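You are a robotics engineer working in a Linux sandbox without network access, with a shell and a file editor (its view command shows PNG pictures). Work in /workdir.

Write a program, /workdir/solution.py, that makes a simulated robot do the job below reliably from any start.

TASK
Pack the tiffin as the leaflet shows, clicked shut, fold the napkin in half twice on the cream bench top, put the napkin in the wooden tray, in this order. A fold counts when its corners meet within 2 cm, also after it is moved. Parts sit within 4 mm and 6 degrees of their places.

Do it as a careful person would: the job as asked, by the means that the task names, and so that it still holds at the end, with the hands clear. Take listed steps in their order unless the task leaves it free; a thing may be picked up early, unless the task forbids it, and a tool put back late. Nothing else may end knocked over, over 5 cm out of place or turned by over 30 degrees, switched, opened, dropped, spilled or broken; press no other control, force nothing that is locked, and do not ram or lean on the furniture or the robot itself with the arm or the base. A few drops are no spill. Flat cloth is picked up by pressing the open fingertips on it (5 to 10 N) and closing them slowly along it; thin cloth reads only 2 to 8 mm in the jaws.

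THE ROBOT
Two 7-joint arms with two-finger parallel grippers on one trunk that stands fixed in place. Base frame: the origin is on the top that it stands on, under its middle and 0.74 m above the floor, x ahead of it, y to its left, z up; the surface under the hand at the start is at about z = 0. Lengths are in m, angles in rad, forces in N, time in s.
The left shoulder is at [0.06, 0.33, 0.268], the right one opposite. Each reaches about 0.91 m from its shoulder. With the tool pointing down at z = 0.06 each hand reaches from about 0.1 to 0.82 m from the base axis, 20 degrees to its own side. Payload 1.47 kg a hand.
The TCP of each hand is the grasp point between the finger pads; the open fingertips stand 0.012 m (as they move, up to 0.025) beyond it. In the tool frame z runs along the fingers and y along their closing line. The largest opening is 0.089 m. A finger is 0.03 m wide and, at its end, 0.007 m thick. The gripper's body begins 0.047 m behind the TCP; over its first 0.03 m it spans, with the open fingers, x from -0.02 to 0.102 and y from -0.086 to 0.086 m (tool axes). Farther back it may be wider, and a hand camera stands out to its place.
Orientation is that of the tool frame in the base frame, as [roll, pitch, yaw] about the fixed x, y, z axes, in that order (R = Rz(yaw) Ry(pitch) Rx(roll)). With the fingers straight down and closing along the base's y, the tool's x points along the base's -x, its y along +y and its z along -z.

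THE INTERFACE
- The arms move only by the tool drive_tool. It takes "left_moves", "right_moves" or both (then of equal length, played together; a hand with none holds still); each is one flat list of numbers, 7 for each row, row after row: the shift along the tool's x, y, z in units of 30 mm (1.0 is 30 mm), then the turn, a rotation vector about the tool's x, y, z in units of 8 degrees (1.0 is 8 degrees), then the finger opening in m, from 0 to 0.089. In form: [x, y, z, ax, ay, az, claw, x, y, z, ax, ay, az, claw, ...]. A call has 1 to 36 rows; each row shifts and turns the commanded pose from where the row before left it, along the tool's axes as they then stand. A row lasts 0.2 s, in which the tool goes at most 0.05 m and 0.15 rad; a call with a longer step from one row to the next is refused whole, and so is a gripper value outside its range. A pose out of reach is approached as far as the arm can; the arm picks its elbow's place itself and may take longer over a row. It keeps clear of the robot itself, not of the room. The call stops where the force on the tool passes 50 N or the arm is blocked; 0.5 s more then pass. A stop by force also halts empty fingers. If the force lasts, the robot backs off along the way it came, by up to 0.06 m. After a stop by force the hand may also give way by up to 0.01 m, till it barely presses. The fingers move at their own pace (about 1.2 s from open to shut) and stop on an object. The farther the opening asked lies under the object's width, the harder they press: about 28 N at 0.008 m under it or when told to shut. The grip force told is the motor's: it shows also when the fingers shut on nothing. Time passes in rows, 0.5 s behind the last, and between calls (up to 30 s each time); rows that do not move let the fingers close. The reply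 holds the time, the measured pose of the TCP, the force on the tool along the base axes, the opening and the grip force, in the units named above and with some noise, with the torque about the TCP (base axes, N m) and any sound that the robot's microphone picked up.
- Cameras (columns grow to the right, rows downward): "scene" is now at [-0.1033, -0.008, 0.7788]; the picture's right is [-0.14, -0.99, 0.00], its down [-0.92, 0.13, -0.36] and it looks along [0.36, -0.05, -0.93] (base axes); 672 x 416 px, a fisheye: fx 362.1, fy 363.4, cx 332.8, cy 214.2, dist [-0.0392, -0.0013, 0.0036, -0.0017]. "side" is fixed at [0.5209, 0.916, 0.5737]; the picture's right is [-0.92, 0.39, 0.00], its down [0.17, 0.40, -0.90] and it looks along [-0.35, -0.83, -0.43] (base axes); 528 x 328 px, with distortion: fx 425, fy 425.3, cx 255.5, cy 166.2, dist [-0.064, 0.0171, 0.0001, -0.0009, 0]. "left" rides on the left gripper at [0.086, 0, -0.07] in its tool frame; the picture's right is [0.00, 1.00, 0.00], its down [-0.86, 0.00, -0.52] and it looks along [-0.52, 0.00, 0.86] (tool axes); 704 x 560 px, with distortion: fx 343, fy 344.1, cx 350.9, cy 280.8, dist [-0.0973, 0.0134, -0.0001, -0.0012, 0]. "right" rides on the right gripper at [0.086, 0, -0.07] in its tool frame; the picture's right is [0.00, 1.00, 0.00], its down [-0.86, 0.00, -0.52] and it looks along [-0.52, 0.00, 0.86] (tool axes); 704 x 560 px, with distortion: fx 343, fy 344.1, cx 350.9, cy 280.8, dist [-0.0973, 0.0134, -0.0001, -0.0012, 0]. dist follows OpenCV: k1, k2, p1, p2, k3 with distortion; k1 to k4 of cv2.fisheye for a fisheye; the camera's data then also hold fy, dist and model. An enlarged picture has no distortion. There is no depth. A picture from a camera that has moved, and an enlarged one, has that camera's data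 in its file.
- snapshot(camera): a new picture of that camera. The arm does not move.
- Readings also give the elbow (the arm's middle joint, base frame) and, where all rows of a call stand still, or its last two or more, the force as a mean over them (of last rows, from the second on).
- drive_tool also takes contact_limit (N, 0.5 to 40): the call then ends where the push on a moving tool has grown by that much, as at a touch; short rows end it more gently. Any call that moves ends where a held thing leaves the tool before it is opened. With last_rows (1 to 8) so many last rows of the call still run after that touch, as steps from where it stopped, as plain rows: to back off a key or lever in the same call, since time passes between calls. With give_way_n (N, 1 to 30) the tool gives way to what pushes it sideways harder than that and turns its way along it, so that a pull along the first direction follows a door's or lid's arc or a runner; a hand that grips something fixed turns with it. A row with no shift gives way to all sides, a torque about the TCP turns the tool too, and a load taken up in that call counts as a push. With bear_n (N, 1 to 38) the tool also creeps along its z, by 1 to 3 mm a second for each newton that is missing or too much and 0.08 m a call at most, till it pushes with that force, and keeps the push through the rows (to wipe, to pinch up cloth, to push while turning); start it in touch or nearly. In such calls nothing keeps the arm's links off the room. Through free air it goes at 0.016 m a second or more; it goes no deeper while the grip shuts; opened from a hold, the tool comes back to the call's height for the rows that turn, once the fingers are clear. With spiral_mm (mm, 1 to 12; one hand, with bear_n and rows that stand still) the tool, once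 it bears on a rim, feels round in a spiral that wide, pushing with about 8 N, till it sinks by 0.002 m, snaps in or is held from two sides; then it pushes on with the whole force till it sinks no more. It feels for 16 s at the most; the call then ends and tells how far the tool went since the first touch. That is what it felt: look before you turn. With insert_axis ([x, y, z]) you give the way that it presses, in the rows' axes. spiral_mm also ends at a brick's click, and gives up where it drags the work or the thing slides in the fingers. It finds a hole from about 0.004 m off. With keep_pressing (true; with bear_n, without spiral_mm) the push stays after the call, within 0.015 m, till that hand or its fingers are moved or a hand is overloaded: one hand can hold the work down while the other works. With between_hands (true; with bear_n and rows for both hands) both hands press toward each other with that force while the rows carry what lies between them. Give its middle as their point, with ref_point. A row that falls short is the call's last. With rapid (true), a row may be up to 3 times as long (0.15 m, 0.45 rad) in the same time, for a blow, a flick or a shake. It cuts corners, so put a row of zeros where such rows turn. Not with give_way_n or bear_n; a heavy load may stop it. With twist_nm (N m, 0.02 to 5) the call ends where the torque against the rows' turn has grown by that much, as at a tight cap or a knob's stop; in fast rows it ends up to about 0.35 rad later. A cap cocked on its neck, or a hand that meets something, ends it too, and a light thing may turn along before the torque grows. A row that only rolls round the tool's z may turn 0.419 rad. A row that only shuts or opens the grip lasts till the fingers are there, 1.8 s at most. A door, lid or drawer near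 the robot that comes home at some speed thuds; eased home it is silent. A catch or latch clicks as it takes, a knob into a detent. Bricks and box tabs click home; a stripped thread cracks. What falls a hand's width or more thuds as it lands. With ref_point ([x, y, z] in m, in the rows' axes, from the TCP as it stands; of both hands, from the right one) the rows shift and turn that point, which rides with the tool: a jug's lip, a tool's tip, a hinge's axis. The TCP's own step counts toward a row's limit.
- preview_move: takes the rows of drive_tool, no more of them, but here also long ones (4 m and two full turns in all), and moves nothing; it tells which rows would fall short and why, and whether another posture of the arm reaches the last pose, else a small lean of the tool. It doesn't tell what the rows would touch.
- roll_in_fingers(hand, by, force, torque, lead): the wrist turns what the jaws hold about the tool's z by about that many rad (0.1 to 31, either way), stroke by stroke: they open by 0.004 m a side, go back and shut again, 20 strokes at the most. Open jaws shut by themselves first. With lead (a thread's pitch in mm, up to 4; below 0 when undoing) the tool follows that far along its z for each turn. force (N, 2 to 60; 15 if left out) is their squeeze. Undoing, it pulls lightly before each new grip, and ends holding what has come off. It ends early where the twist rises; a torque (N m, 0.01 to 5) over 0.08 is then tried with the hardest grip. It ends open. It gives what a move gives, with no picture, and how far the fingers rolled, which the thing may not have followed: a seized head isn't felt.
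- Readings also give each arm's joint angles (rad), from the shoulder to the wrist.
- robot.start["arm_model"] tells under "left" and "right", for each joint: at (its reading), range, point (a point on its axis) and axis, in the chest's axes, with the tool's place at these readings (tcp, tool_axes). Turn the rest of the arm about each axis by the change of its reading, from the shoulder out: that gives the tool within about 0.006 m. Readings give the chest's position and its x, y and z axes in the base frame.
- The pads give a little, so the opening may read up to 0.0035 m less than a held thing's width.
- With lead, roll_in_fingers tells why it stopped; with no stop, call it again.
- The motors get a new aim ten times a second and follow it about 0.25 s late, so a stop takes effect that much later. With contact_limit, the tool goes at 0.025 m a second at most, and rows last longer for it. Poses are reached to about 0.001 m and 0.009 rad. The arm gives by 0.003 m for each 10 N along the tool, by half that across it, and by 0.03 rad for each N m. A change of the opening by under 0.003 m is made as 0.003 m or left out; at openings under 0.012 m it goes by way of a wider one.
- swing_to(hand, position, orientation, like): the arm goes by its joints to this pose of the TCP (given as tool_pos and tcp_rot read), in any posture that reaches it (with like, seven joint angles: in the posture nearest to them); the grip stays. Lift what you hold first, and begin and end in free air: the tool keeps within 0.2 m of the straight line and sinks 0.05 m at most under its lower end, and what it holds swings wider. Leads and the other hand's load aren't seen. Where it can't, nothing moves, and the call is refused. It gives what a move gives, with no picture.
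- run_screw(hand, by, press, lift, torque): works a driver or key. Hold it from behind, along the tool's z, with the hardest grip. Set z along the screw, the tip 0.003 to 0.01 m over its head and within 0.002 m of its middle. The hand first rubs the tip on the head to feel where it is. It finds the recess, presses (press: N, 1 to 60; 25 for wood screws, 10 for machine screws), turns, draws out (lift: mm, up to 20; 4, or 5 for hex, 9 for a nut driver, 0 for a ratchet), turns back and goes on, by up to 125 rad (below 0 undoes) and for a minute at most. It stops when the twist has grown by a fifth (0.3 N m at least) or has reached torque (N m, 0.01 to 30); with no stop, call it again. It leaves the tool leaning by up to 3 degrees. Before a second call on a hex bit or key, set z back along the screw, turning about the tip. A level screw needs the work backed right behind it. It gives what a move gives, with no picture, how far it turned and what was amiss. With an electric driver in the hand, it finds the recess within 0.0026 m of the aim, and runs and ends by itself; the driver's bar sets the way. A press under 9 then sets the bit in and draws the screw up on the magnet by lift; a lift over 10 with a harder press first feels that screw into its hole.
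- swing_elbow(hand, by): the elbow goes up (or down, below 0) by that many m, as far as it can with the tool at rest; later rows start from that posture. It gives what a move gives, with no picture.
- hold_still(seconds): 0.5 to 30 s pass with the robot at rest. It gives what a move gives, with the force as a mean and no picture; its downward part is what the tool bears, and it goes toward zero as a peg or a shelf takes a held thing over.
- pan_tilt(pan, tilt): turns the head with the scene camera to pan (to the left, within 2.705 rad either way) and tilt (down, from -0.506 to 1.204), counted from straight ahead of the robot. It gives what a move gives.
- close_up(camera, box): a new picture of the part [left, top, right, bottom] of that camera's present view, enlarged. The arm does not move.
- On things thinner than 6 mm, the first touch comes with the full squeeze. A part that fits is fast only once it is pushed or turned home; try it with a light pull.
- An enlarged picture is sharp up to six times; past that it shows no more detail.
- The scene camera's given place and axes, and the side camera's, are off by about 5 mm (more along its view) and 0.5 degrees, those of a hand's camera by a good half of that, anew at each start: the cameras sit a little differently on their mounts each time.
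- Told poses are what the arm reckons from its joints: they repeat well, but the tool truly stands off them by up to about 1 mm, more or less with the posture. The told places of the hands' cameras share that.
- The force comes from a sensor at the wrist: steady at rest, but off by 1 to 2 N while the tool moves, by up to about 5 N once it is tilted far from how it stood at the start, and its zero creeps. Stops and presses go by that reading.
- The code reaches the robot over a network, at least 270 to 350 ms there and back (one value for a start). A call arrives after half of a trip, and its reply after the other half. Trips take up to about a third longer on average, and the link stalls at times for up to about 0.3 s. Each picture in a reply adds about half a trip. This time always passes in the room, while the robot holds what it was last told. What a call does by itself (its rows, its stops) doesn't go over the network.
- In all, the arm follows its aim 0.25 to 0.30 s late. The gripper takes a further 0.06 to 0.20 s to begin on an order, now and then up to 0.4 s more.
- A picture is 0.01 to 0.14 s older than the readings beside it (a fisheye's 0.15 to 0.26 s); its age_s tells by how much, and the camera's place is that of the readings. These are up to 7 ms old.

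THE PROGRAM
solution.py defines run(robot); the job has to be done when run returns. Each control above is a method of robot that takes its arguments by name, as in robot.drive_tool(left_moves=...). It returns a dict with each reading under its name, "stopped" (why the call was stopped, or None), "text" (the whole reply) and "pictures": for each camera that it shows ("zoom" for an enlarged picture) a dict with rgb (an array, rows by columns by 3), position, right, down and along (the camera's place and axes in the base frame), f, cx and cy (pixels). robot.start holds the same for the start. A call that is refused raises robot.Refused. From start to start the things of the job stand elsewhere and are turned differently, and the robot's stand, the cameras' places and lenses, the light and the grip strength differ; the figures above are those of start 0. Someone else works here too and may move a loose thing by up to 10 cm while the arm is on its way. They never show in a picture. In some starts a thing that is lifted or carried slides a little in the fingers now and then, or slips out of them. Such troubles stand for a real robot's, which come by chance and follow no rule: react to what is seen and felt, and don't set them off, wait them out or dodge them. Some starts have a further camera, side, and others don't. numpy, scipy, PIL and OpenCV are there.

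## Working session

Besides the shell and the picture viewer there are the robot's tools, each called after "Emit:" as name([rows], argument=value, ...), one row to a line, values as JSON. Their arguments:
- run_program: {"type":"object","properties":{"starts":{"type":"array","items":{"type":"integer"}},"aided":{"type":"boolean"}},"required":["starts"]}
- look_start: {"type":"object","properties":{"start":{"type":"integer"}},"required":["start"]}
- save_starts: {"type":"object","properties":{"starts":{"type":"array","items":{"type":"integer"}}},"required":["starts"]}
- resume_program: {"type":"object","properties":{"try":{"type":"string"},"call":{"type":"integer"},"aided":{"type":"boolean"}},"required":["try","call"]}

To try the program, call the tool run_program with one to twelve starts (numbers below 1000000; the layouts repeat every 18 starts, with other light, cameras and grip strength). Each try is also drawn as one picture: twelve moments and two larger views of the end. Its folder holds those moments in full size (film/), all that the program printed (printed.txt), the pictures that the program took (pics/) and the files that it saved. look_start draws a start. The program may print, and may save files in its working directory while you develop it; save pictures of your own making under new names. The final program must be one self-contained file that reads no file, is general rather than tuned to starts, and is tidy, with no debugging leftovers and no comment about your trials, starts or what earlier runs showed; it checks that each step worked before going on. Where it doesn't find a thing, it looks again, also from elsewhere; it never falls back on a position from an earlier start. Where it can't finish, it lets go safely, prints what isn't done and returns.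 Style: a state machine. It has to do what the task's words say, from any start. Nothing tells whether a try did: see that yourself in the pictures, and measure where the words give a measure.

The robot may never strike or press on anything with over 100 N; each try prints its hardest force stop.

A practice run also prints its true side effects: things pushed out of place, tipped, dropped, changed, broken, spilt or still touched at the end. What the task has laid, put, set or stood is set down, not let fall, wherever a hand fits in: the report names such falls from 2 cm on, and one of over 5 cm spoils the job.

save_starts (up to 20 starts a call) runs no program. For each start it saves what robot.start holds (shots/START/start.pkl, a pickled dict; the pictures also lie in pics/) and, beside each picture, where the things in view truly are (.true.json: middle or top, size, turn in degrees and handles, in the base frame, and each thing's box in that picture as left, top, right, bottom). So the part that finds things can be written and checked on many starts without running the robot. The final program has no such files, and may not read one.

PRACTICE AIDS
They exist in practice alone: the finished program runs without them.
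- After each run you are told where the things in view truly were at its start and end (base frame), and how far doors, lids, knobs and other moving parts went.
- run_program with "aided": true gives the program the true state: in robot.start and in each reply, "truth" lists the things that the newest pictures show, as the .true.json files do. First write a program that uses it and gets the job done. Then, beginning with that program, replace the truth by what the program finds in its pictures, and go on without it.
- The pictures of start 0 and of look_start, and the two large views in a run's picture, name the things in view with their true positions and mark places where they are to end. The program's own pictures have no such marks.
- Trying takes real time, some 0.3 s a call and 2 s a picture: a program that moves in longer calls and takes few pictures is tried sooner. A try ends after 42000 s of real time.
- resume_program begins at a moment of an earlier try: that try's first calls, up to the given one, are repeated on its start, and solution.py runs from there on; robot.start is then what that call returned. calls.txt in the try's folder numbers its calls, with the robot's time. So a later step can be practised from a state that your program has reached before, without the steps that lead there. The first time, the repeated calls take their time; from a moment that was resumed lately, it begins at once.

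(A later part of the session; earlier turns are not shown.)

```bash
cd /workdir && cat src/30_move.py
```

```text
# ------------------------------------------------------------------ moving

OPEN = 0.089
CAMERA = np.array([0.086, 0.0, -0.07])
CAMERA_PITCH = 31 * DEG
GIVE = np.array([0.00015, 0.00015, 0.0003])    # of the arm, for each newton
SPRAWL = 0.00012    # how far each newton of a downward push drives the tool away from the shoulder
STRETCHED = 0.55    # the elbow's angle below which the arm is too straight to move calmly
HEADROOM = 0.87    # for the wrist, in a swing
POSTURES = (0, 0), (1, 0), (-1, 0), (0, 1), (0, -1)
REST = {name: shift((0.42, y, 0.56)) @ pointing(0, 30 * DEG) for name, y in (('left', 0.44), ('right', -0.335))}

# Bodies are filled with balls: rows of x, y, z and radius.
NOBODY = np.array([[0, 0, 9.0, 0]])
MAST = np.array([[0, 0, 0.03, 0.055], [0, 0, 0.08, 0.04], [0.055, 0, 0.085, 0.03]]
                + [[-0.22 * (z - 0.08), 0, z, 0.025] for z in np.arange(0.12, 0.7, 0.04)])
PALM = np.array([[0, y, -0.071, 0.024] for y in (-0.03, 0, 0.03)]
                + [[0, y, -0.1, 0.03] for y in (-0.023, 0.023)]
                + [[0, y, -0.132, 0.036] for y in (-0.015, 0.015)]
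                + [[0.088, 0, -0.073, 0.021], [0.058, 0, -0.1, 0.013], [-0.045, 0, -0.1, 0.018],
                   [-0.045, 0, -0.125, 0.018], [0, 0, -0.17, 0.043], [0, 0, -0.21, 0.046], [0, 0, -0.255, 0.05]])
KNUCKLES = np.array([[0, y, -0.06, 0.016] for y in (-0.072, 0.072)])


def hand_balls(width):
    tip, half = finger_length(width), width / 2
    finger = [[x, half + 0.0035, tip - 0.0035, 0.0035] for x in (-0.006, 0.006)]
    finger += [[x, half + 0.005, tip - back, 0.005] for x in (-0.01, 0, 0.01) for back in (0.014, 0.024)]
    finger += [[x, half + 0.007, tip - 0.038, 0.008] for x in (-0.008, 0.008)]
    finger += [[0, half + 0.012, tip - 0.058, 0.015], [0, 0.8 * half + 0.03, tip - 0.07, 0.014],
               [0, 0.6 * half + 0.046, tip - 0.082, 0.014]]
    return np.vstack([finger, np.array(finger) * [1, -1, 1, 1], PALM])


def balls_at(centres, radii):
    return np.concatenate([centres, np.broadcast_to(radii, centres.shape[:-1])[..., None]], -1)


def moved_balls(frame, balls):
    return balls_at(apply(frame, balls[:, :3]), balls[:, 3])


def joined(*bodies):
    return np.concatenate(bodies, -2)


def ball_gap(first, second):
    a, b = first[..., :3], second[..., :3]
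    squares = norm(a)[..., None] ** 2 + norm(b)[..., None, :] ** 2 - 2 * a @ b.swapaxes(-1, -2)
    return (np.sqrt(abs(squares)) - first[..., 3:] - second[..., None, :, 3]).min((-1, -2))


def in_pieces(ways, step, angle):
    """Ways, which are lists of poses, cut alike into short, straight pieces."""
    ways = [np.broadcast_arrays(*way) for way in ways]
    fine = [[way[0]] for way in ways]
    for goals in list(zip(*ways))[1:]:
        starts = [way[-1] for way in fine]
        count = max(max(apart(a, b).max() / step, norm(spin_of(inverse(a) @ b)).max() / angle)
                    for a, b in zip(starts, goals))
        for way, start, goal in zip(fine, starts, goals):
            way += [blend(start, goal, share) for share in np.linspace(0, 1, int(count) + 2)[1:]]
    return fine


def choices(*values):
    """Every combination of the values, as one flat array for each of them."""
    return [some.ravel() for some in np.meshgrid(*values, indexing='ij')]


def best_of(gaps, merits, complaint):
    """The number of the choice with the most merit among those that have clearance."""
    if not (gaps > 0).any():
        raise Setback(complaint)
    return np.where(gaps > 0, merits, -np.inf).argmax()


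def outside(aside, above):
    """The distance from a body's side and top taken together, below 0 inside it."""
    return np.hypot(np.maximum(aside, 0), np.maximum(above, 0)) + np.minimum(np.maximum(aside, above), 0)


def local(frame, points):
    return np.moveaxis(apply(inverse(frame), points), -1, 0)


def as_moves(rows):
    """Each arm's rows of (pose, opening) in the robot's own form."""
    moves = {}
    for arm, some in rows.items():
        goals = np.array([arm.aim] + [goal for goal, _ in some])
        steps = inverse(goals[:-1]) @ goals[1:]
        moves[arm.name + '_moves'] = np.c_[place_of(steps) / 0.03, spin_of(steps) / (8 * DEG),
                                           [opening for _, opening in some]]
    return moves


def tube(top, outer, inner=-1, height=9):
    """An upright tube by the middle of its top, its radii and its height."""
    return *top, outer, inner, top[2] - height


class Room:
    """What the arms must keep clear of: the bench, upright tubes, the tray, the leaflet and the walls."""

    def __init__(self):
        self.tubes = {'stands': [tube((0, 0, 0.012), 0.056), tube((0.06, 0.33, 0.012), 0.065),
                                 tube((0.06, -0.33, 0.012), 0.065)]}
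        self.leaflet = self.tray = self.board = None
        self.front, self.right = 0.62, -0.44

    def gaps(self, points, ignore=()):
        gaps = [self.front - points[..., 0], points[..., 1] - self.right]
        for x, y, top, outer, inner, foot in sum((self.tubes[name] for name in self.tubes if name not in ignore), []):
            away, z = np.hypot(points[..., 0] - x, points[..., 1] - y), points[..., 2]
            gaps.append(outside(np.maximum(away - outer, inner - away), np.maximum(z - top, foot - z)))
        if self.tray is not None and 'tray' not in ignore:
            x, y, z = local(self.tray, points)
            beyond = outside(abs(x) - TRAY_HALF, abs(y) - TRAY_HALF)
            gaps.append(outside(np.maximum(beyond, -beyond - TRAY_WALL), z - TRAY_TOP))
        if self.leaflet is not None:
            x, y, z = local(self.leaflet, points)
            before = z * np.sin(LEAFLET_LEAN) - x * np.cos(LEAFLET_LEAN)
            gaps.append(np.max([before, abs(y) - LEAFLET_HALF, z - LEAFLET_TOP], axis=0))
        return np.min(gaps, axis=0)

    def gap(self, balls, ignore=()):
        over_bench = np.where(balls[..., 3] < 0.012, 1.0, balls[..., 2] - BOARD_TOP)
        return (np.minimum(self.gaps(balls[..., :3], ignore), over_bench) - balls[..., 3]).min(-1)

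    def off_ground(self, balls):
        """Whether all these balls keep out of the bench and the board."""
        x, y, z = local(self.board, balls[..., :3])
        beside = outside(abs(x) - BOARD_HALF[0], abs(y) - BOARD_HALF[1]) > balls[..., 3] + 0.002
        return (z - balls[..., 3] > np.where(beside, -0.002, BOARD_TOP - 0.001)).all(-1)

    def on_ground(self, point):
        """The point set down on the board or on the bench."""
        on_board = self.board is not None and (abs(local(self.board, point)[:2]) < BOARD_HALF).all()
        return vector(point[0], point[1], BOARD_TOP * on_board)

    def stances(self, point, radius):
        """The poses in which a round thing can stand at this point: level, or tilted over the edge of the board."""
        spot = local(self.board, point)[:2]
        off = np.sign(spot) * np.maximum(abs(spot) - BOARD_HALF + 0.005, 0)
        level = [shift(self.on_ground(point))]
        if not 0 < norm(off) < radius + 0.005:
            return level
        tilt = np.arcsin(BOARD_TOP / (radius + max(norm(off) - 0.005, 0)))
        return level + [upright((*point[:2], radius * np.sin(tilt)), yaw_of(self.board) + heading(off)) @ turn(Y, tilt)]

    def free_top(self, points, ignore=()):
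        """How far points on the bench lie from everything that stands on it."""
        gaps = [self.gaps(points * [1, 1, 0], ignore)]
        for name, frame, half in (('tray', self.tray, (TRAY_HALF, TRAY_HALF)), ('board', self.board, BOARD_HALF)):
            if frame is not None and name not in ignore:
                x, y, _ = local(frame, points)
                gaps.append(outside(abs(x) - half[0], abs(y) - half[1]))
        return np.min(gaps, axis=0)


class Arm:
    """One arm: its kinematics, its newest readings and the pose that it was last told."""

    def __init__(self, name, start):
        model, chest = start['arm_model'][name], np.array(start['chest position'])
        self.name = name
        self.at, self.limits = np.array(model['at']), np.array(model['range']) + [0.1, -0.1]
        self.pivots, self.axes = np.array(model['point']) + chest, unit(np.array(model['axis']))
        self.tool = pose(model['tcp'] + chest, Rotation.from_matrix(np.array(model['tool_axes']).T).as_matrix())
        self.shoulder, self.sense = self.pivots[0], np.sign(self.axes[0, 2])
        self.read(start)
        self.aim, self.opening = self.pose, min(self.width, OPEN)
        self.load = np.zeros((0, 4))

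    def read(self, reply):
        value = {key[len(self.name) + 1:]: reply[key] for key in reply if key.startswith(self.name + '_')}
        self.pose = pose(value['tool_pos'], Rotation.from_euler('xyz', value['tcp_rot']).as_matrix())
        self.joints, self.force = np.array(value['joint angles']), np.array(value['force'])
        self.width = value['grip_width']

    def chain(self, joints):
        """The tool pose, and a point and the direction of each joint's axis."""
        turns = turn(self.axes, joints - self.at)
        turns[..., :3, 3] = self.pivots - np.einsum('...ij,...j', turns[..., :3, :3], self.pivots)
        for i in range(1, 7):
            turns[..., i, :, :] = turns[..., i - 1, :, :] @ turns[..., i, :, :]
        pivots, axes = (np.einsum('...ij,...j', turns[..., :3, :3], some) for some in (self.pivots, self.axes))
        return turns[..., 6, :, :] @ self.tool, pivots + place_of(turns), axes

    def solve(self, goals, seeds):
        """Joint angles near the seeds for a row of goals, and which of them reach their goal."""
        joints, missed, busy = seeds.copy(), np.ones(len(seeds)), np.arange(len(seeds))
        for _ in range(30):
            tool, pivots, axes = self.chain(joints[busy])
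            error = np.c_[place_of(goals[busy]) - place_of(tool), 0.3 * spin_of(goals[busy] @ inverse(tool))]
            effects = np.concatenate([np.cross(axes, place_of(tool)[:, None] - pivots), 0.3 * axes], -1)
            weights = np.linalg.solve(effects.swapaxes(1, 2) @ effects + 1e-4 * np.eye(6), error[..., None])
            step = (effects @ weights)[..., 0]
            size, missed[busy] = abs(step).max(1), norm(error)
            joints[busy] = np.clip(joints[busy] + step / np.maximum(1, 2 * size[:, None]), *self.limits.T)
            busy = busy[size > 0.004]
            if not len(busy):
                break
        return joints, missed < 0.002

    def seeds(self, goals, swing=0, twist=0):
        """Rough joint angles for a row of goals, with the elbow swung aside or the wrist twisted over."""
        wrists = apply(goals, -0.2 * Z) - self.shoulder
        near = (norm(wrists[:, :2]) < 0.27)[:, None]
        if twist:
            seeds = np.where(near, [0, 0, 0, 2.6, 2.6 * twist, -0.5, 0], [0, 0.3, 0, 2.0, 2.8 * twist, -1.1, 0])
        else:
            seeds = np.where(near, [0, -0.5, 0.9 * swing, 2.6, 0, 1.1, 0], [0, 0, 0.6 * swing, 2.0, 0, 1.1, 0])
        seeds[:, 0] = self.sense * heading(wrists) - seeds[:, 2]
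        seeds[:, 6] = np.clip(self.sense * yaw_of(inverse(self.chain(seeds)[0]) @ goals), -2.8, 2.8)
        return seeds

    def leeway(self, joints):
        """How far the arm is from a joint's limit and from being stretched straight, as a clearance."""
        spare = np.minimum(joints - self.limits[:, 0], self.limits[:, 1] - joints).min(-1)
        return 0.003 + 0.1 * np.minimum(spare, 0.5 * np.maximum(joints[..., 3] - STRETCHED, 0))

    def balls(self, joints, width):
        """Balls for the column, the upper arm, the forearm, the open knuckles, and the hand with its load."""
        tool, pivots, axes = self.chain(joints)
        (shoulder, bend, elbow, wrist), axes = np.moveaxis(pivots, -2, 0)[1:5], np.moveaxis(axes, -2, 0)
        forward, inward = axes[4] * np.sign((axes[4] * (wrist - elbow)).sum(-1, keepdims=True)), self.sense * axes[1]
        column = [shoulder * [1, 1, 0] + z * Z for z in (0.03, 0.08, 0.13, 0.18, 0.23)]
        column += [shoulder + side * inward for side in (-0.04, 0, 0.05, 0.095)]
        upper = [shoulder + share * (bend - shoulder) + side * inward
                 for share, side in ((0.2, 0.095), (0.4, 0.07), (0.5, 0), (0.7, 0), (0.9, 0))]
        upper += [elbow + side * axes[3] for side in (-0.035, 0.035)]
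        fore = [wrist - back * forward for back in (0.14, 0.2, 0.26)]
        fore += [wrist - back * forward + side * axes[5] for back in (0, 0.07) for side in (-0.035, 0.035)]
        return (balls_at(np.stack(column, -2), 0.051), balls_at(np.stack(upper, -2), [0.052] * 5 + [0.06] * 2),
                balls_at(np.stack(fore, -2), 0.05), moved_balls(tool, KNUCKLES),
                moved_balls(tool, np.vstack([hand_balls(width), self.load])))

    def body(self, joints=None, width=None):
        return joined(*(self.balls(self.joints, self.width) if joints is None else self.balls(joints, width)))


class Mover:
    """Plans and makes the moves of both arms."""

    def __init__(self, robot):
        self.robot = robot
        self.arms = self.left, self.right = Arm('left', robot.start), Arm('right', robot.start)
        self.room = Room()
        self.resting = {arm: self.plan(arm, [REST[arm.name]], OPEN, partner=NOBODY)[1][0] for arm in self.arms}
        self.room.right = min(self.room.right, self.right.body()[:, 1].min() - 0.08)
        self.heard = ''

    def call(self, control, **arguments):
        try:
            reply = getattr(self.robot, control)(**arguments)
        except self.robot.Refused as refusal:
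            raise Setback(f'{control} was refused: {refusal}') from None
        for arm in self.arms:
            if arm.name + '_tool_pos' in reply:
                arm.read(reply)
        self.heard += ' '.join(line for line in reply['text'].splitlines() if line.startswith('heard'))
        return reply

    def other(self, arm):
        return self.right if arm is self.left else self.left

    def gap(self, arm, joints, width, ignore, partner):
        """The least clearance of the arm in these postures; its hand may come closer than its links."""
        column, upper, fore, knuckles, hand = arm.balls(joints, width)
        links, wide = joined(upper, fore), joined(knuckles, hand)
        return np.min([self.room.gap(hand, ignore), self.room.gap(links) - 0.01,
                       ball_gap(wide, joined(column, upper)) - 0.02, ball_gap(wide, MAST) - 0.012,
                       ball_gap(links, MAST) - 0.015, ball_gap(fore, column) + 0.01,
                       ball_gap(joined(column, links, wide), partner) - 0.02], axis=0)

    def trace(self, arm, way, width, ignore=(), partner=None, posture=None):
        """Follows a way whose poses are rows of choices. Gives each choice's clearance and joint angles."""
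        way = np.array([goals if goals.ndim == 3 else goals[None] for goals in way])
        partner = self.other(arm).body() if partner is None else partner
        partner = np.broadcast_to(partner, way.shape[:2] + partner.shape[-2:])
        best, traces = np.full(way.shape[1], -1.0), np.zeros(way.shape[:2] + (7,))
        cramped = (norm(apply(way, -0.2 * Z)[..., :2] - arm.shoulder[:2]) < 0.25).any(0)
        for swing, twist in POSTURES[:5 if posture is None else 1]:
            gaps, joints = np.where((best < 0.015) & (cramped | (not twist)), 1.0, -1.0), np.zeros_like(traces)
            joints[-1] = arm.seeds(way[0], swing, twist) if posture is None else posture
            for i, goals in enumerate(way):
                live = gaps > np.maximum(best, 0)
                if not live.any():
                    break
                joints[i, live], reached = arm.solve(goals[live], joints[i - 1, live])
                found = np.where(reached, self.gap(arm, joints[i, live], width, ignore, partner[i, live]), -1)
                gaps[live] = np.min([gaps[live], found, arm.leeway(joints[i, live])], axis=0)
            better = gaps > np.where(best > 0, best + 0.003 + 0.005 * abs(twist), 0)
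            best[better], traces[:, better] = gaps[better], joints[:, better]
        return best, traces

    def plan(self, arm, way, width, ignore=(), partner=None, posture=None):
        """For each choice of way: its clearance, below 0 where there is none, and the posture to begin in."""
        gaps, traces = self.trace(arm, in_pieces([way], 0.08, 0.5)[0], width, ignore, partner, posture)
        return gaps, traces[0]

    def plan_both(self, ways, width, ignore=()):
        """The same for both arms moving side by side."""
        left_way, right_way = map(np.array, in_pieces(ways, 0.1, 0.6))
        gaps, left = self.trace(self.left, left_way, width, ignore, NOBODY)
        live, right = gaps > 0, np.zeros_like(left)
        both, right[:, live] = self.trace(self.right, right_way[:, live], width, ignore,
                                          self.left.body(left[:, live], width))
        gaps[live] = np.minimum(gaps[live], both)
        return gaps, np.stack([left[0], right[0]], 1)

    def choose(self, way, width, merits, ignore=(), clearance=0.0, favour=0.05):
        """The arm that can go this way while the other rests, its best choice and the posture to begin in."""
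        plans = [self.plan(arm, way, width, ignore, other.body(self.resting[other], OPEN))
                 for arm, other in zip(self.arms, self.arms[::-1])]
        gaps, postures = map(np.array, zip(*plans))
        if not (gaps > clearance).any():
            return None
        merits = merits + np.minimum(gaps - clearance, 0.015) - 0.003 * abs(postures[..., 4]) + [[favour], [0]]
        which, best = divmod(np.where(gaps > clearance, merits, -np.inf).argmax(), gaps.shape[1])
        return self.arms[which], best, postures[which, best]

    def rows(self, rows, **options):
        """Plays rows of (pose, opening) for one arm or both. Tells whether a touch ended them."""
        moves = as_moves(rows)
        stopped = None
        for first in range(0, len(next(iter(moves.values()))), 36):
            part = {key: some[first:first + 36].ravel().tolist() for key, some in moves.items()}
            stopped = self.call('drive_tool', **part, **options)['stopped']
            for arm, some in rows.items():
                arm.aim, arm.opening = some[:first + 36][-1]
            if stopped:
                break
        missed = any(apart(arm.pose, arm.aim) > 0.014 + 0.0005 * norm(arm.force) for arm in rows)
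        for arm in rows:
            if stopped or 'bear_n' in options or apart(arm.pose, arm.aim) > 0.003 + 0.001 * norm(arm.force):
                arm.aim = shift(-0.0003 * arm.force) @ arm.pose
        return self.judge(stopped, missed and 'bear_n' not in options, options)

    @staticmethod
    def judge(stopped, missed, options=()):
        if stopped and 'left the tool' in stopped:
            raise Slipped('it slipped out of the fingers')
        if stopped and ('spiral_mm' in options or 'contact_limit' in options and 'force' in stopped):
            return True
        if stopped or missed:
            raise FellShort(f'a move fell short ({stopped or "out of reach"})')
        return False

    def drive(self, ways, step=0.035, **options):
        """Moves one arm or both in straight lines through their goals, side by side."""
        fine = in_pieces([[arm.aim, *way] for arm, way in ways.items()], step, 0.12)
        return self.rows({arm: [(goal, arm.opening) for goal in way[1:]] for arm, way in zip(ways, fine)}, **options)

    def go(self, arm, *goals, **options):
        return self.drive({arm: goals}, **options)

    def lift(self, arm, height, **options):
        return self.go(arm, raised(arm.aim, height), **options)

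    def feel(self, arm, goal, force=4, step=0.002):
        """Creeps to the goal. Tells whether the hand touched something on the way."""
        return self.go(arm, goal, step=step, contact_limit=force)

    def push(self, arm):
        """Pushes straight down, ever harder till something clicks, and eases off. Tells whether it clicked."""
        self.heard, start = '', arm.pose
        inward = unit((arm.shoulder - place_of(start)) * [1, 1, 0])
        for wanted in (6, 13, 20, 27, 33, 38, 42, 44, 44):
            more = wanted - arm.force[2]
            astray = (arm.force * GIVE + place_of(start) - place_of(arm.pose)) * [1, 1, 0]
            step = astray + more * (SPRAWL * inward - GIVE * Z)
            self.rows({arm: [(shift(step) @ arm.aim, arm.opening)] * 2})
            self.note('push', wanted, np.round(arm.force, 1), np.round(1000 * (place_of(arm.pose) - place_of(start)), 1), self.heard)
            if self.heard or arm.pose[2, 3] < start[2, 3] - 0.012:
                break
        with suppress(Slipped):
            self.rows({arm: [(blend(arm.aim, start, share), arm.opening) for share in (0.3, 0.6, 1, 1)]})
        return bool(self.heard)

    def line_up(self, arm, goal):
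        """Takes out what the tool still stands aside of the goal."""
        for _ in range(3):
            aside = (place_of(goal) - place_of(arm.pose))[:2]
            if norm(aside) > 0.0006:
                self.rows({arm: [(shift(0.8 * aside) @ arm.aim, arm.opening)] * 3})

    def grip(self, arm, opening):
        if opening != arm.opening:
            self.rows({arm: [(arm.aim, opening)] * 2})

    def swing(self, arm, goal, joints, splits=2):
        """Moves by the joints; if that is refused, in halves or at last by rows. Tells whether it got there."""
        angles = Rotation.from_matrix(goal[:3, :3]).as_euler('xyz')
        try:
            reply = self.call('swing_to', hand=arm.name, position=goal[:3, 3].tolist(),
                              orientation=angles.tolist(), like=joints.tolist())
        except Setback:
            halves = np.linspace(arm.joints, joints, 3)[1:]
            goals = arm.chain(halves[0])[0], goal
            if splits:
                return all(self.swing(arm, *stop, splits - 1) for stop in zip(goals, halves))
            return abs(joints - arm.joints).max() < 0.5 and not self.go(arm, *goals)
        missed = apart(arm.pose, goal) > 0.01
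        arm.aim = arm.pose if missed or reply['stopped'] else goal
        self.judge(reply['stopped'], missed)
        return True

    def swing_stops(self, arm, postures, margin, ignore):
        """Postures that split a swing through these into pieces that keep near their lines; None if not clear."""
        legs = [np.linspace(first, last, int(abs(last - first).max() / 0.07) + 3)
                for first, last in zip(postures, postures[1:])]
        way = np.vstack(legs)
        hand, ramp = arm.balls(way, arm.opening)[-1], 0.002 * np.arange(len(way)) - 0.004
        gaps = np.minimum(self.gap(arm, way, arm.opening, ignore, self.other(arm).body()), hand[..., 2].min(1) - 0.055)
        ends = np.minimum(gaps[[0, -1]], 0)
        tight = (gaps < np.minimum(np.minimum(ends[0] + ramp, ends[1] + ramp[::-1]), margin))[1:-1].any()
        if tight or way[:, 3].min() < STRETCHED or hand[..., 2].max() > HEADROOM:
            return None
        stops = []
        for leg in legs:
            tools = place_of(arm.chain(leg)[0])
            bulge = norm(np.cross(tools - tools[0], unit(tools[-1] - tools[0]))).max()
            sag = min(tools[0, 2], tools[-1, 2]) - tools[:, 2].min()
            stops += list(np.linspace(leg[0], leg[-1], int(max(bulge / 0.12, sag / 0.03)) + 2)[1:])
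        return stops

    def routes(self, arm, goal, joints, ignore):
        """Clear ways to the goal, the plainest first: how far to rise, the postures to swing to, how far to sink."""
        heights, partner = np.array([0, 0.05, 0.1, 0.16, 0.24]), self.other(arm).body()
        ends = []
        for frame, posture in ((arm.pose, arm.joints), (goal, joints)):
            postures, reached = arm.solve(raised(frame, heights), np.tile(posture, (5, 1)))
            clear = reached & (self.gap(arm, postures, arm.opening, ignore, partner) > -0.005) | (heights == 0)
            ends.append(list(zip(heights, postures[np.logical_and.accumulate(clear)])))
        pairs = sorted(product(*ends), key=lambda pair: pair[0][0] + pair[1][0])
        detours = np.random.default_rng(0).normal(size=(40, 7)) * np.linspace(0.15, 0.7, 40)[:, None]
        for margin, asides, some in ((0.02, [None], pairs[:6]), (0.008, [None], pairs), (0.008, detours, pairs[::4]),
                                     (0.002, [None], pairs)):
            for aside, ((rise, first), (drop, last)) in product(asides, some):
                vias = [] if aside is None else [np.clip((first + last) / 2 + aside, *arm.limits.T)]
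                stops = self.swing_stops(arm, [first, *vias, last], margin, ignore)
                if stops:
                    yield rise, stops, drop

    def travel(self, arm, goal, joints=None, ignore=()):
        """Swings to the goal through free air, by another way where one is refused."""
        if joints is None:
            (gap,), (joints,) = self.plan(arm, [goal], arm.opening, ignore)
            if gap <= 0:
                raise Setback('a pose is out of reach')
        for tried in range(6):
            route = next(islice(self.routes(arm, goal, joints, ignore), tried * tried, None), None)
            if route is None:
                break
            rise, postures, drop = route
            goals = [arm.chain(posture)[0] for posture in postures[:-1]] + [raised(goal, drop)]
            with suppress(FellShort):
                if rise:
                    self.lift(arm, rise)
                if all(self.swing(arm, *stop) for stop in zip(goals, postures)):
                    return self.go(arm, goal) if drop else None
        if self.plan(arm, [arm.aim, goal], arm.opening, ignore, posture=arm.joints)[0][0] <= 0:
            raise Setback('there is no clear way for the arm')
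        return self.go(arm, goal)

    def rest(self, arm):
        if apart(arm.pose, REST[arm.name]) > 0.01:
            self.travel(arm, REST[arm.name], self.resting[arm])


def viewing(point, yaw, distance, lean):
    """The tool pose whose camera stands on the yaw side of the point and looks at it, leaning so far."""
    eye = upright(point, yaw) @ shift(vector(distance * np.sin(lean), 0, distance * np.cos(lean)))
    return eye @ pointing(0, CAMERA_PITCH - lean - 13 * DEG) @ shift(-CAMERA)
```

```bash
cd /workdir && cat src/20_see.py
```

```text
# ------------------------------------------------------------------ seeing

class View:
    """A picture, its camera, and the parts of the robot that may be in the way."""

    def __init__(self, picture, carrier, mount, cover, load):
        self.picture, self.rgb = picture, np.asarray(picture['rgb'], np.uint8)
        axes = np.array([picture[key] for key in ('right', 'down', 'along')]).T
        self.carrier, self.told = carrier, inverse(carrier) @ pose(picture['position'], axes)
        self.remount(mount)
        self.cover, self.load = cover[norm(cover[:, :3] - self.eye) > cover[:, 3] + 0.012], load
        self.tones = cv2.GaussianBlur(np.log(self.rgb.astype(np.float32) + 20), (0, 0), 0.9)
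        self.grain = 0.003 + 3 * np.median(norm(self.tones[1:, :] - self.tones[:-1, :]))
        self.edges = edge_field(self.tones, self.grain)

    def remount(self, mount):
        """Shifts and turns the camera on its carrier."""
        self.camera = self.carrier @ nudged(self.told, mount)
        self.eye = place_of(self.camera)

    def project(self, points):
        lens, local = self.picture, (points - self.eye) @ self.camera[:3, :3]
        x, y, depth = local[..., 0], local[..., 1], np.maximum(local[..., 2], 1e-3)
        if lens.get('model') == 'fisheye':
            away = np.hypot(x, y) + 1e-12
            angle = np.arctan2(away, depth)
            gain = angle * np.polyval([*lens['dist'][::-1], 1], angle ** 2) / away
            x, y = x * gain, y * gain
        else:
            k1, k2, p1, p2, k3 = lens.get('dist', np.zeros(5))
            x, y = np.clip(x / depth, -9, 9), np.clip(y / depth, -9, 9)
            square = x * x + y * y
            gain = np.polyval([k3, k2, k1, 1], np.minimum(square, 3))
            x, y = (x * gain + 2 * p1 * x * y + p2 * (square + 2 * x * x),
                    y * gain + 2 * p2 * x * y + p1 * (square + 2 * y * y))
        return np.stack([lens['cx'] + lens['f'] * x, lens['cy'] + lens.get('fy', lens['f']) * y], -1)

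    def scale(self, point):
        """Pixels for a metre at this point."""
        return self.picture['f'] / max((point - self.eye) @ self.camera[:3, 2], 0.03)

    def inside(self, pixels):
        return ((pixels > 3) & (pixels < np.array(self.rgb.shape[1::-1]) - 4)).all(-1)

    def sees(self, points, held=False):
        balls = self.cover if held else np.vstack([self.cover, self.load])
        rays, centres = points - self.eye, balls[:, :3] - self.eye
        lengths = norm(rays)[:, None]
        along = rays @ centres.T / lengths
        nearest = np.clip(along, 0, lengths)
        aside = norm(centres) ** 2 - 2 * nearest * along + nearest ** 2
        return (aside > (balls[:, 3] + 0.002) ** 2).all(1) & self.inside(self.project(points))

    def colours(self, points):
        return sample(self.rgb, self.project(points)).astype(float)

    def flattened(self, grid):
        """The picture redrawn on a grid of points, and where it really shows them."""
        coarse = grid[::4, ::4]
        seen = self.sees(coarse.reshape(-1, 3)).reshape(coarse.shape[:2]).astype(np.uint8)
        seen = cv2.resize(cv2.erode(seen, None), grid.shape[1::-1], interpolation=cv2.INTER_NEAREST)
        return self.colours(grid).astype(np.float32), seen > 0


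def nudged(frame, change):
    return shift(place_of(frame) + change[:3]) @ spin(change[3:]) @ turn_of(frame)


def sample(image, pixels):
    flat = np.asarray(pixels, np.float32).reshape(-1, 2)
    padded = np.resize(flat, (len(flat) // 1024 + 1, 1024, 2))
    values = cv2.remap(image, padded, None, cv2.INTER_LINEAR, borderMode=cv2.BORDER_REPLICATE)
    return values.reshape(-1, *image.shape[2:])[:len(flat)].reshape(*pixels.shape[:-1], *image.shape[2:])


def edge_field(tones, grain):
    """Cosine and sine of twice each pixel's edge direction, fading where the edge is within the grain."""
    dx, dy = (cv2.Sobel(tones, cv2.CV_32F, *order) / 8 for order in ((1, 0), (0, 1)))
    xx, yy, xy = (dx * dx).sum(2), (dy * dy).sum(2), (dx * dy).sum(2)
    return np.dstack([xx - yy, 2 * xy]) / (xx + yy + np.float32(grain) ** 2)[..., None]


def level_grid(low, high, height, pitch):
    x, y = np.meshgrid(np.arange(low[0], high[0], pitch), np.arange(low[1], high[1], pitch))
    return np.dstack([x, y, np.full_like(x, height)])


def peaks(scores, count, spacing):
    """Row and column of the highest local maxima."""
    scores = scores.astype(np.float32)
    rows, columns = np.nonzero(scores == cv2.dilate(scores, np.ones((2 * spacing + 1,) * 2, np.uint8)))
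    return [(rows[i], columns[i]) for i in np.argsort(-scores[rows, columns])[:count]]


def find_circles(view, low, high, height, radii, count):
    """Likely middles of level, concentric circles."""
    pitch = 0.00125
    grid = level_grid(low, high, height, pitch)
    image, seen = view.flattened(grid)
    field = edge_field(cv2.GaussianBlur(np.log(image + 20), (0, 0), 1.0), view.grain) * seen[..., None]
    reach = int(max(radii) / pitch) + 3
    y, x = np.mgrid[-reach:reach + 1, -reach:reach + 1] * pitch
    band = sum(np.exp(-0.5 * ((np.hypot(x, y) - radius) / pitch) ** 2) for radius in radii)
    twice = 2 * np.arctan2(y, x)
    scores = sum(cv2.filter2D(field[..., i], -1, band * wave(twice) / band.sum(), borderType=cv2.BORDER_CONSTANT)
                 for i, wave in enumerate((np.cos, np.sin)))
    return [grid[peak] for peak in peaks(scores, count, 6)]


def find_pattern(values, grid, pattern, reach, yaws, count=1):
    """Poses on the grid at which the values look most like pattern(x, y), with their scores."""
    pitch = grid[0, 1, 0] - grid[0, 0, 0]
    y, x = np.mgrid[-int(reach / pitch):int(reach / pitch) + 1, -int(reach / pitch):int(reach / pitch) + 1] * pitch
    scores = []
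    for yaw in yaws:
        kernel = pattern(x * np.cos(yaw) + y * np.sin(yaw), y * np.cos(yaw) - x * np.sin(yaw)).astype(np.float32)
        kernel /= np.where(kernel > 0, kernel[kernel > 0].sum(), 1e-9 - kernel[kernel < 0].sum())
        scores.append(cv2.filter2D(values.astype(np.float32), -1, kernel, borderType=cv2.BORDER_CONSTANT))
    best, which = np.max(scores, 0), np.argmax(scores, 0)
    return [(best[peak], upright(grid[peak], yaws[which[peak]])) for peak in peaks(best, count, 5)]


# Outlines are rows of a point, the line's direction there and a weight. A shape
# is a function that gives the outline as seen from an eye, in the thing's own frame.

def lines(points, directions, weights=1.0):
    points = np.asarray(points, float)
    return np.c_[points, unit(np.broadcast_to(directions, points.shape)), np.broadcast_to(weights, len(points))]


def circle(radius, centre, weight=1.0):
    count = int(np.clip(radius / 0.0005, 10, 64))
    outward = towards(np.arange(count) * 2 * np.pi / count)
    return lines(centre + radius * outward, np.cross(Z, outward), weight)


def polygon(corners, count, weight=1.0):
    corners, shares = np.array(corners, float), (np.arange(count)[:, None] + 0.5) / count
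    return np.vstack([lines(a + shares * (b - a), b - a, weight) for a, b in zip(corners, np.roll(corners, -1, 0))])


def rectangle(centre, half_x, half_y, count, weight=1.0):
    return polygon(centre + np.array([[1, 1, 0], [-1, 1, 0], [-1, -1, 0], [1, -1, 0]]) * [half_x, half_y, 0],
                   count, weight)


def rod(eye, path, radius):
    along = unit(np.gradient(path, axis=0))
    aside = unit(np.cross(along, eye - path))
    return np.vstack([lines(path + side * radius * aside, along) for side in (1, -1)])


def block(eye, centre, half):
    """The outer contour of a box."""
    faces, found = eye - centre, []
    for a, one, two in product(range(3), (1, -1), (1, -1)):
        b, c = (a + 1) % 3, (a + 2) % 3
        count = max(3, int(half[a] / 0.003))
        points = np.zeros((count, 3))
        points[:, a], points[:, b], points[:, c] = (np.arange(count) + 0.5) / count * 2 - 1, one, two
        if (one * faces[b] > half[b]) != (two * faces[c] > half[c]):
            found.append(lines(centre + points * half, np.eye(3)[a]))
    return np.vstack(found)


def can(eye, radius, foot, height, bevel=0.0003):
    """An upright cylinder: its top edge, the near half of its bottom edge, and its flanks."""
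    top, bottom = circle(radius - bevel, foot + height * Z), circle(radius, foot, 0.6)
    near = ((bottom[:, :2] - foot[:2]) * (eye[:2] - bottom[:, :2])).sum(1) > 0
    away = norm(eye[:2] - foot[:2])
    spread = np.arccos(min(1.0, radius / (away + 1e-9)))
    heights = np.arange(0.004, height - 0.002, 0.005)[:, None] * Z
    flanks = [lines(foot + radius * towards(heading(eye - foot) + side * spread) + heights, Z,
                    np.clip(away / radius - 1.3, 0, 1)) for side in (1, -1)]
    return np.vstack([top, bottom[near], *flanks])


def unscreened(eye, outline, radius, foot, height):
    """The outline without what an upright cylinder hides."""
    start, ray = outline[:, :3] - foot, eye - outline[:, :3]
    limit = (height - start[:, 2]) / np.where(ray[:, 2] > 1e-6, ray[:, 2], 1e-6)
    share = np.clip(-(start[:, :2] * ray[:, :2]).sum(1) / (norm(ray[:, :2]) ** 2 + 1e-12), 0, np.maximum(limit, 0))
    return outline[(limit < 0) | (norm(start[:, :2] + share[:, None] * ray[:, :2]) > radius)]


@dataclass
class Sighting:
    """A shape at a pose; spread tells how far each of its shifts and turns may be off."""
    shape: object
    pose: np.ndarray
    spread: tuple = (0.005, 0.005, 0.0005, 0.002, 0.002, 0.05)
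    held: bool = False

    def outline(self, view):
        """Points in the base frame, the picture's directions across the lines there, and weights."""
        own = self.shape(apply(inverse(self.pose), view.eye))
        points, along = apply(self.pose, own[:, :3]), own[:, 3:6] @ self.pose[:3, :3].T
        keep = view.sees(points, self.held) & (own[:, 6] > 0)
        points, along = points[keep], along[keep]
        across = unit(view.project(points + 1e-4 * along) - view.project(points))[:, ::-1] * [1, -1]
        return points, across, own[keep, 6], own[:, 6].sum()

    def scores(self, views, shifts, slack=0.0):
        """How well the outline lies on edges of the pictures, up to 1, for each shift."""
        total, count = np.zeros(len(shifts)), 1e-9
        for view in views:
            points, across, weights, whole = self.outline(view)
            if len(points):
                blur = slack * view.scale(points.mean(0))
                edges = cv2.GaussianBlur(view.edges, (0, 0), blur) if blur > 0.5 else view.edges
                twice = np.c_[across[:, 0] ** 2 - across[:, 1] ** 2, 2 * across[:, 0] * across[:, 1]]
                total += (sample(edges, view.project(points + shifts[:, None])) * twice).sum(2) @ weights
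                count += weights.sum()
        return total / max(count, 0.5 * whole)

    def fan(self, degrees):
        """Sightings like this one, turned by up to so much either way."""
        return [replace(self, pose=self.pose @ turn(Z, yaw * DEG)) for yaw in range(-degrees, degrees + 1, 2)]

    def score(self, views):
        return self.scores(views, np.zeros((1, 3)))[0]

    def scan(self, views, reach, step=0.0012):
        """Shifts the sighting level, to where its outline fits best."""
        shifts = level_grid((-reach, -reach), (reach + 1e-6, reach + 1e-6), 0, step).reshape(-1, 3)
        scores = self.scores(views, shifts, step / 2)
        self.pose = shift(shifts[scores.argmax()]) @ self.pose
        return scores.max()


def edges_near(view, pixels, across, reach):
    """For each pixel, how far across its line the likeliest edge lies, and how distinct that is."""
    step = max(0.5, reach / 10)
    offsets = np.arange(-reach - 2 * step, reach + 2.01 * step, step)
    profile = np.mean([sample(view.tones, (pixels + aside * across[:, ::-1] * [1, -1])[:, None]
                              + offsets[:, None] * across[:, None]) for aside in (-2, 0, 2)], axis=0)
    slope = norm(profile[:, 2:] - profile[:, :-2]) / (2 * step)
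    before, at, after = slope[:, :-2], slope[:, 1:-1], slope[:, 2:]
    merit = np.minimum(at, 6 * view.grain) * np.exp(-(offsets[2:-2] / reach) ** 2) * (at >= before) * (at > after)
    best = np.arange(len(pixels)), merit.argmax(1)
    fine = 0.5 * (before[best] - after[best]) / (before[best] - 2 * at[best] + after[best] - 1e-9)
    return (offsets[2:-2][best[1]] + step * np.clip(fine, -1, 1),
            np.clip(at[best] / view.grain - 0.4, 0, 1) * (merit[best] > 0))


def fit(views, sightings, reach=0.003, mount=None):
    """Moves the sightings onto the edges of the pictures. Given a mount, that is fitted too and returned."""
    spreads = np.concatenate([sighting.spread for sighting in sightings] + [[0.003] * 3 + [0.005] * 3])
    moved = np.zeros(len(spreads))
    for share in (1, 1, 0.6, 0.6, 0.35, 0.35, 0.2, 0.2, 0.2):
        for view in views if mount is not None else ():
            view.remount(mount)
        normal, right = np.diag(spreads ** -2.0), -moved / spreads ** 2
        for view, (i, sighting) in product(views, enumerate(sightings)):
            points, across, weights, _ = sighting.outline(view)
            if len(points) < 4:
                continue
            pixels, scale = view.project(points), view.scale(points.mean(0))
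            window = max(2.0, share * reach * scale)
            misses, clarity = edges_near(view, pixels, across, window)
            weights = weights * clarity / (1 + (2.5 * misses / window) ** 2) / (0.5 + 0.0005 * scale) ** 2
            pull = np.array([((view.project(points + 1e-5 * axis) - pixels) * across).sum(1) / 1e-5
                             for axis in (X, Y, Z)]).T
            jacobian = np.zeros((len(points), len(spreads)))
            jacobian[:, 6 * i:6 * i + 6] = np.c_[pull, np.cross(points - sighting.pose[:3, 3], pull)]
            if mount is not None:
                axes = view.carrier[:3, :3]
                jacobian[:, -6:] = -np.c_[pull @ axes, np.cross(points - view.eye, pull) @ axes]
            normal += jacobian.T * weights @ jacobian
            right += jacobian.T @ (weights * misses)
        step = np.linalg.solve(normal, right)
        moved += step
        for sighting, change in zip(sightings, step.reshape(-1, 6)):
            sighting.pose = nudged(sighting.pose, change)
        if mount is not None:
            mount = mount + step[-6:]
    return mount
```

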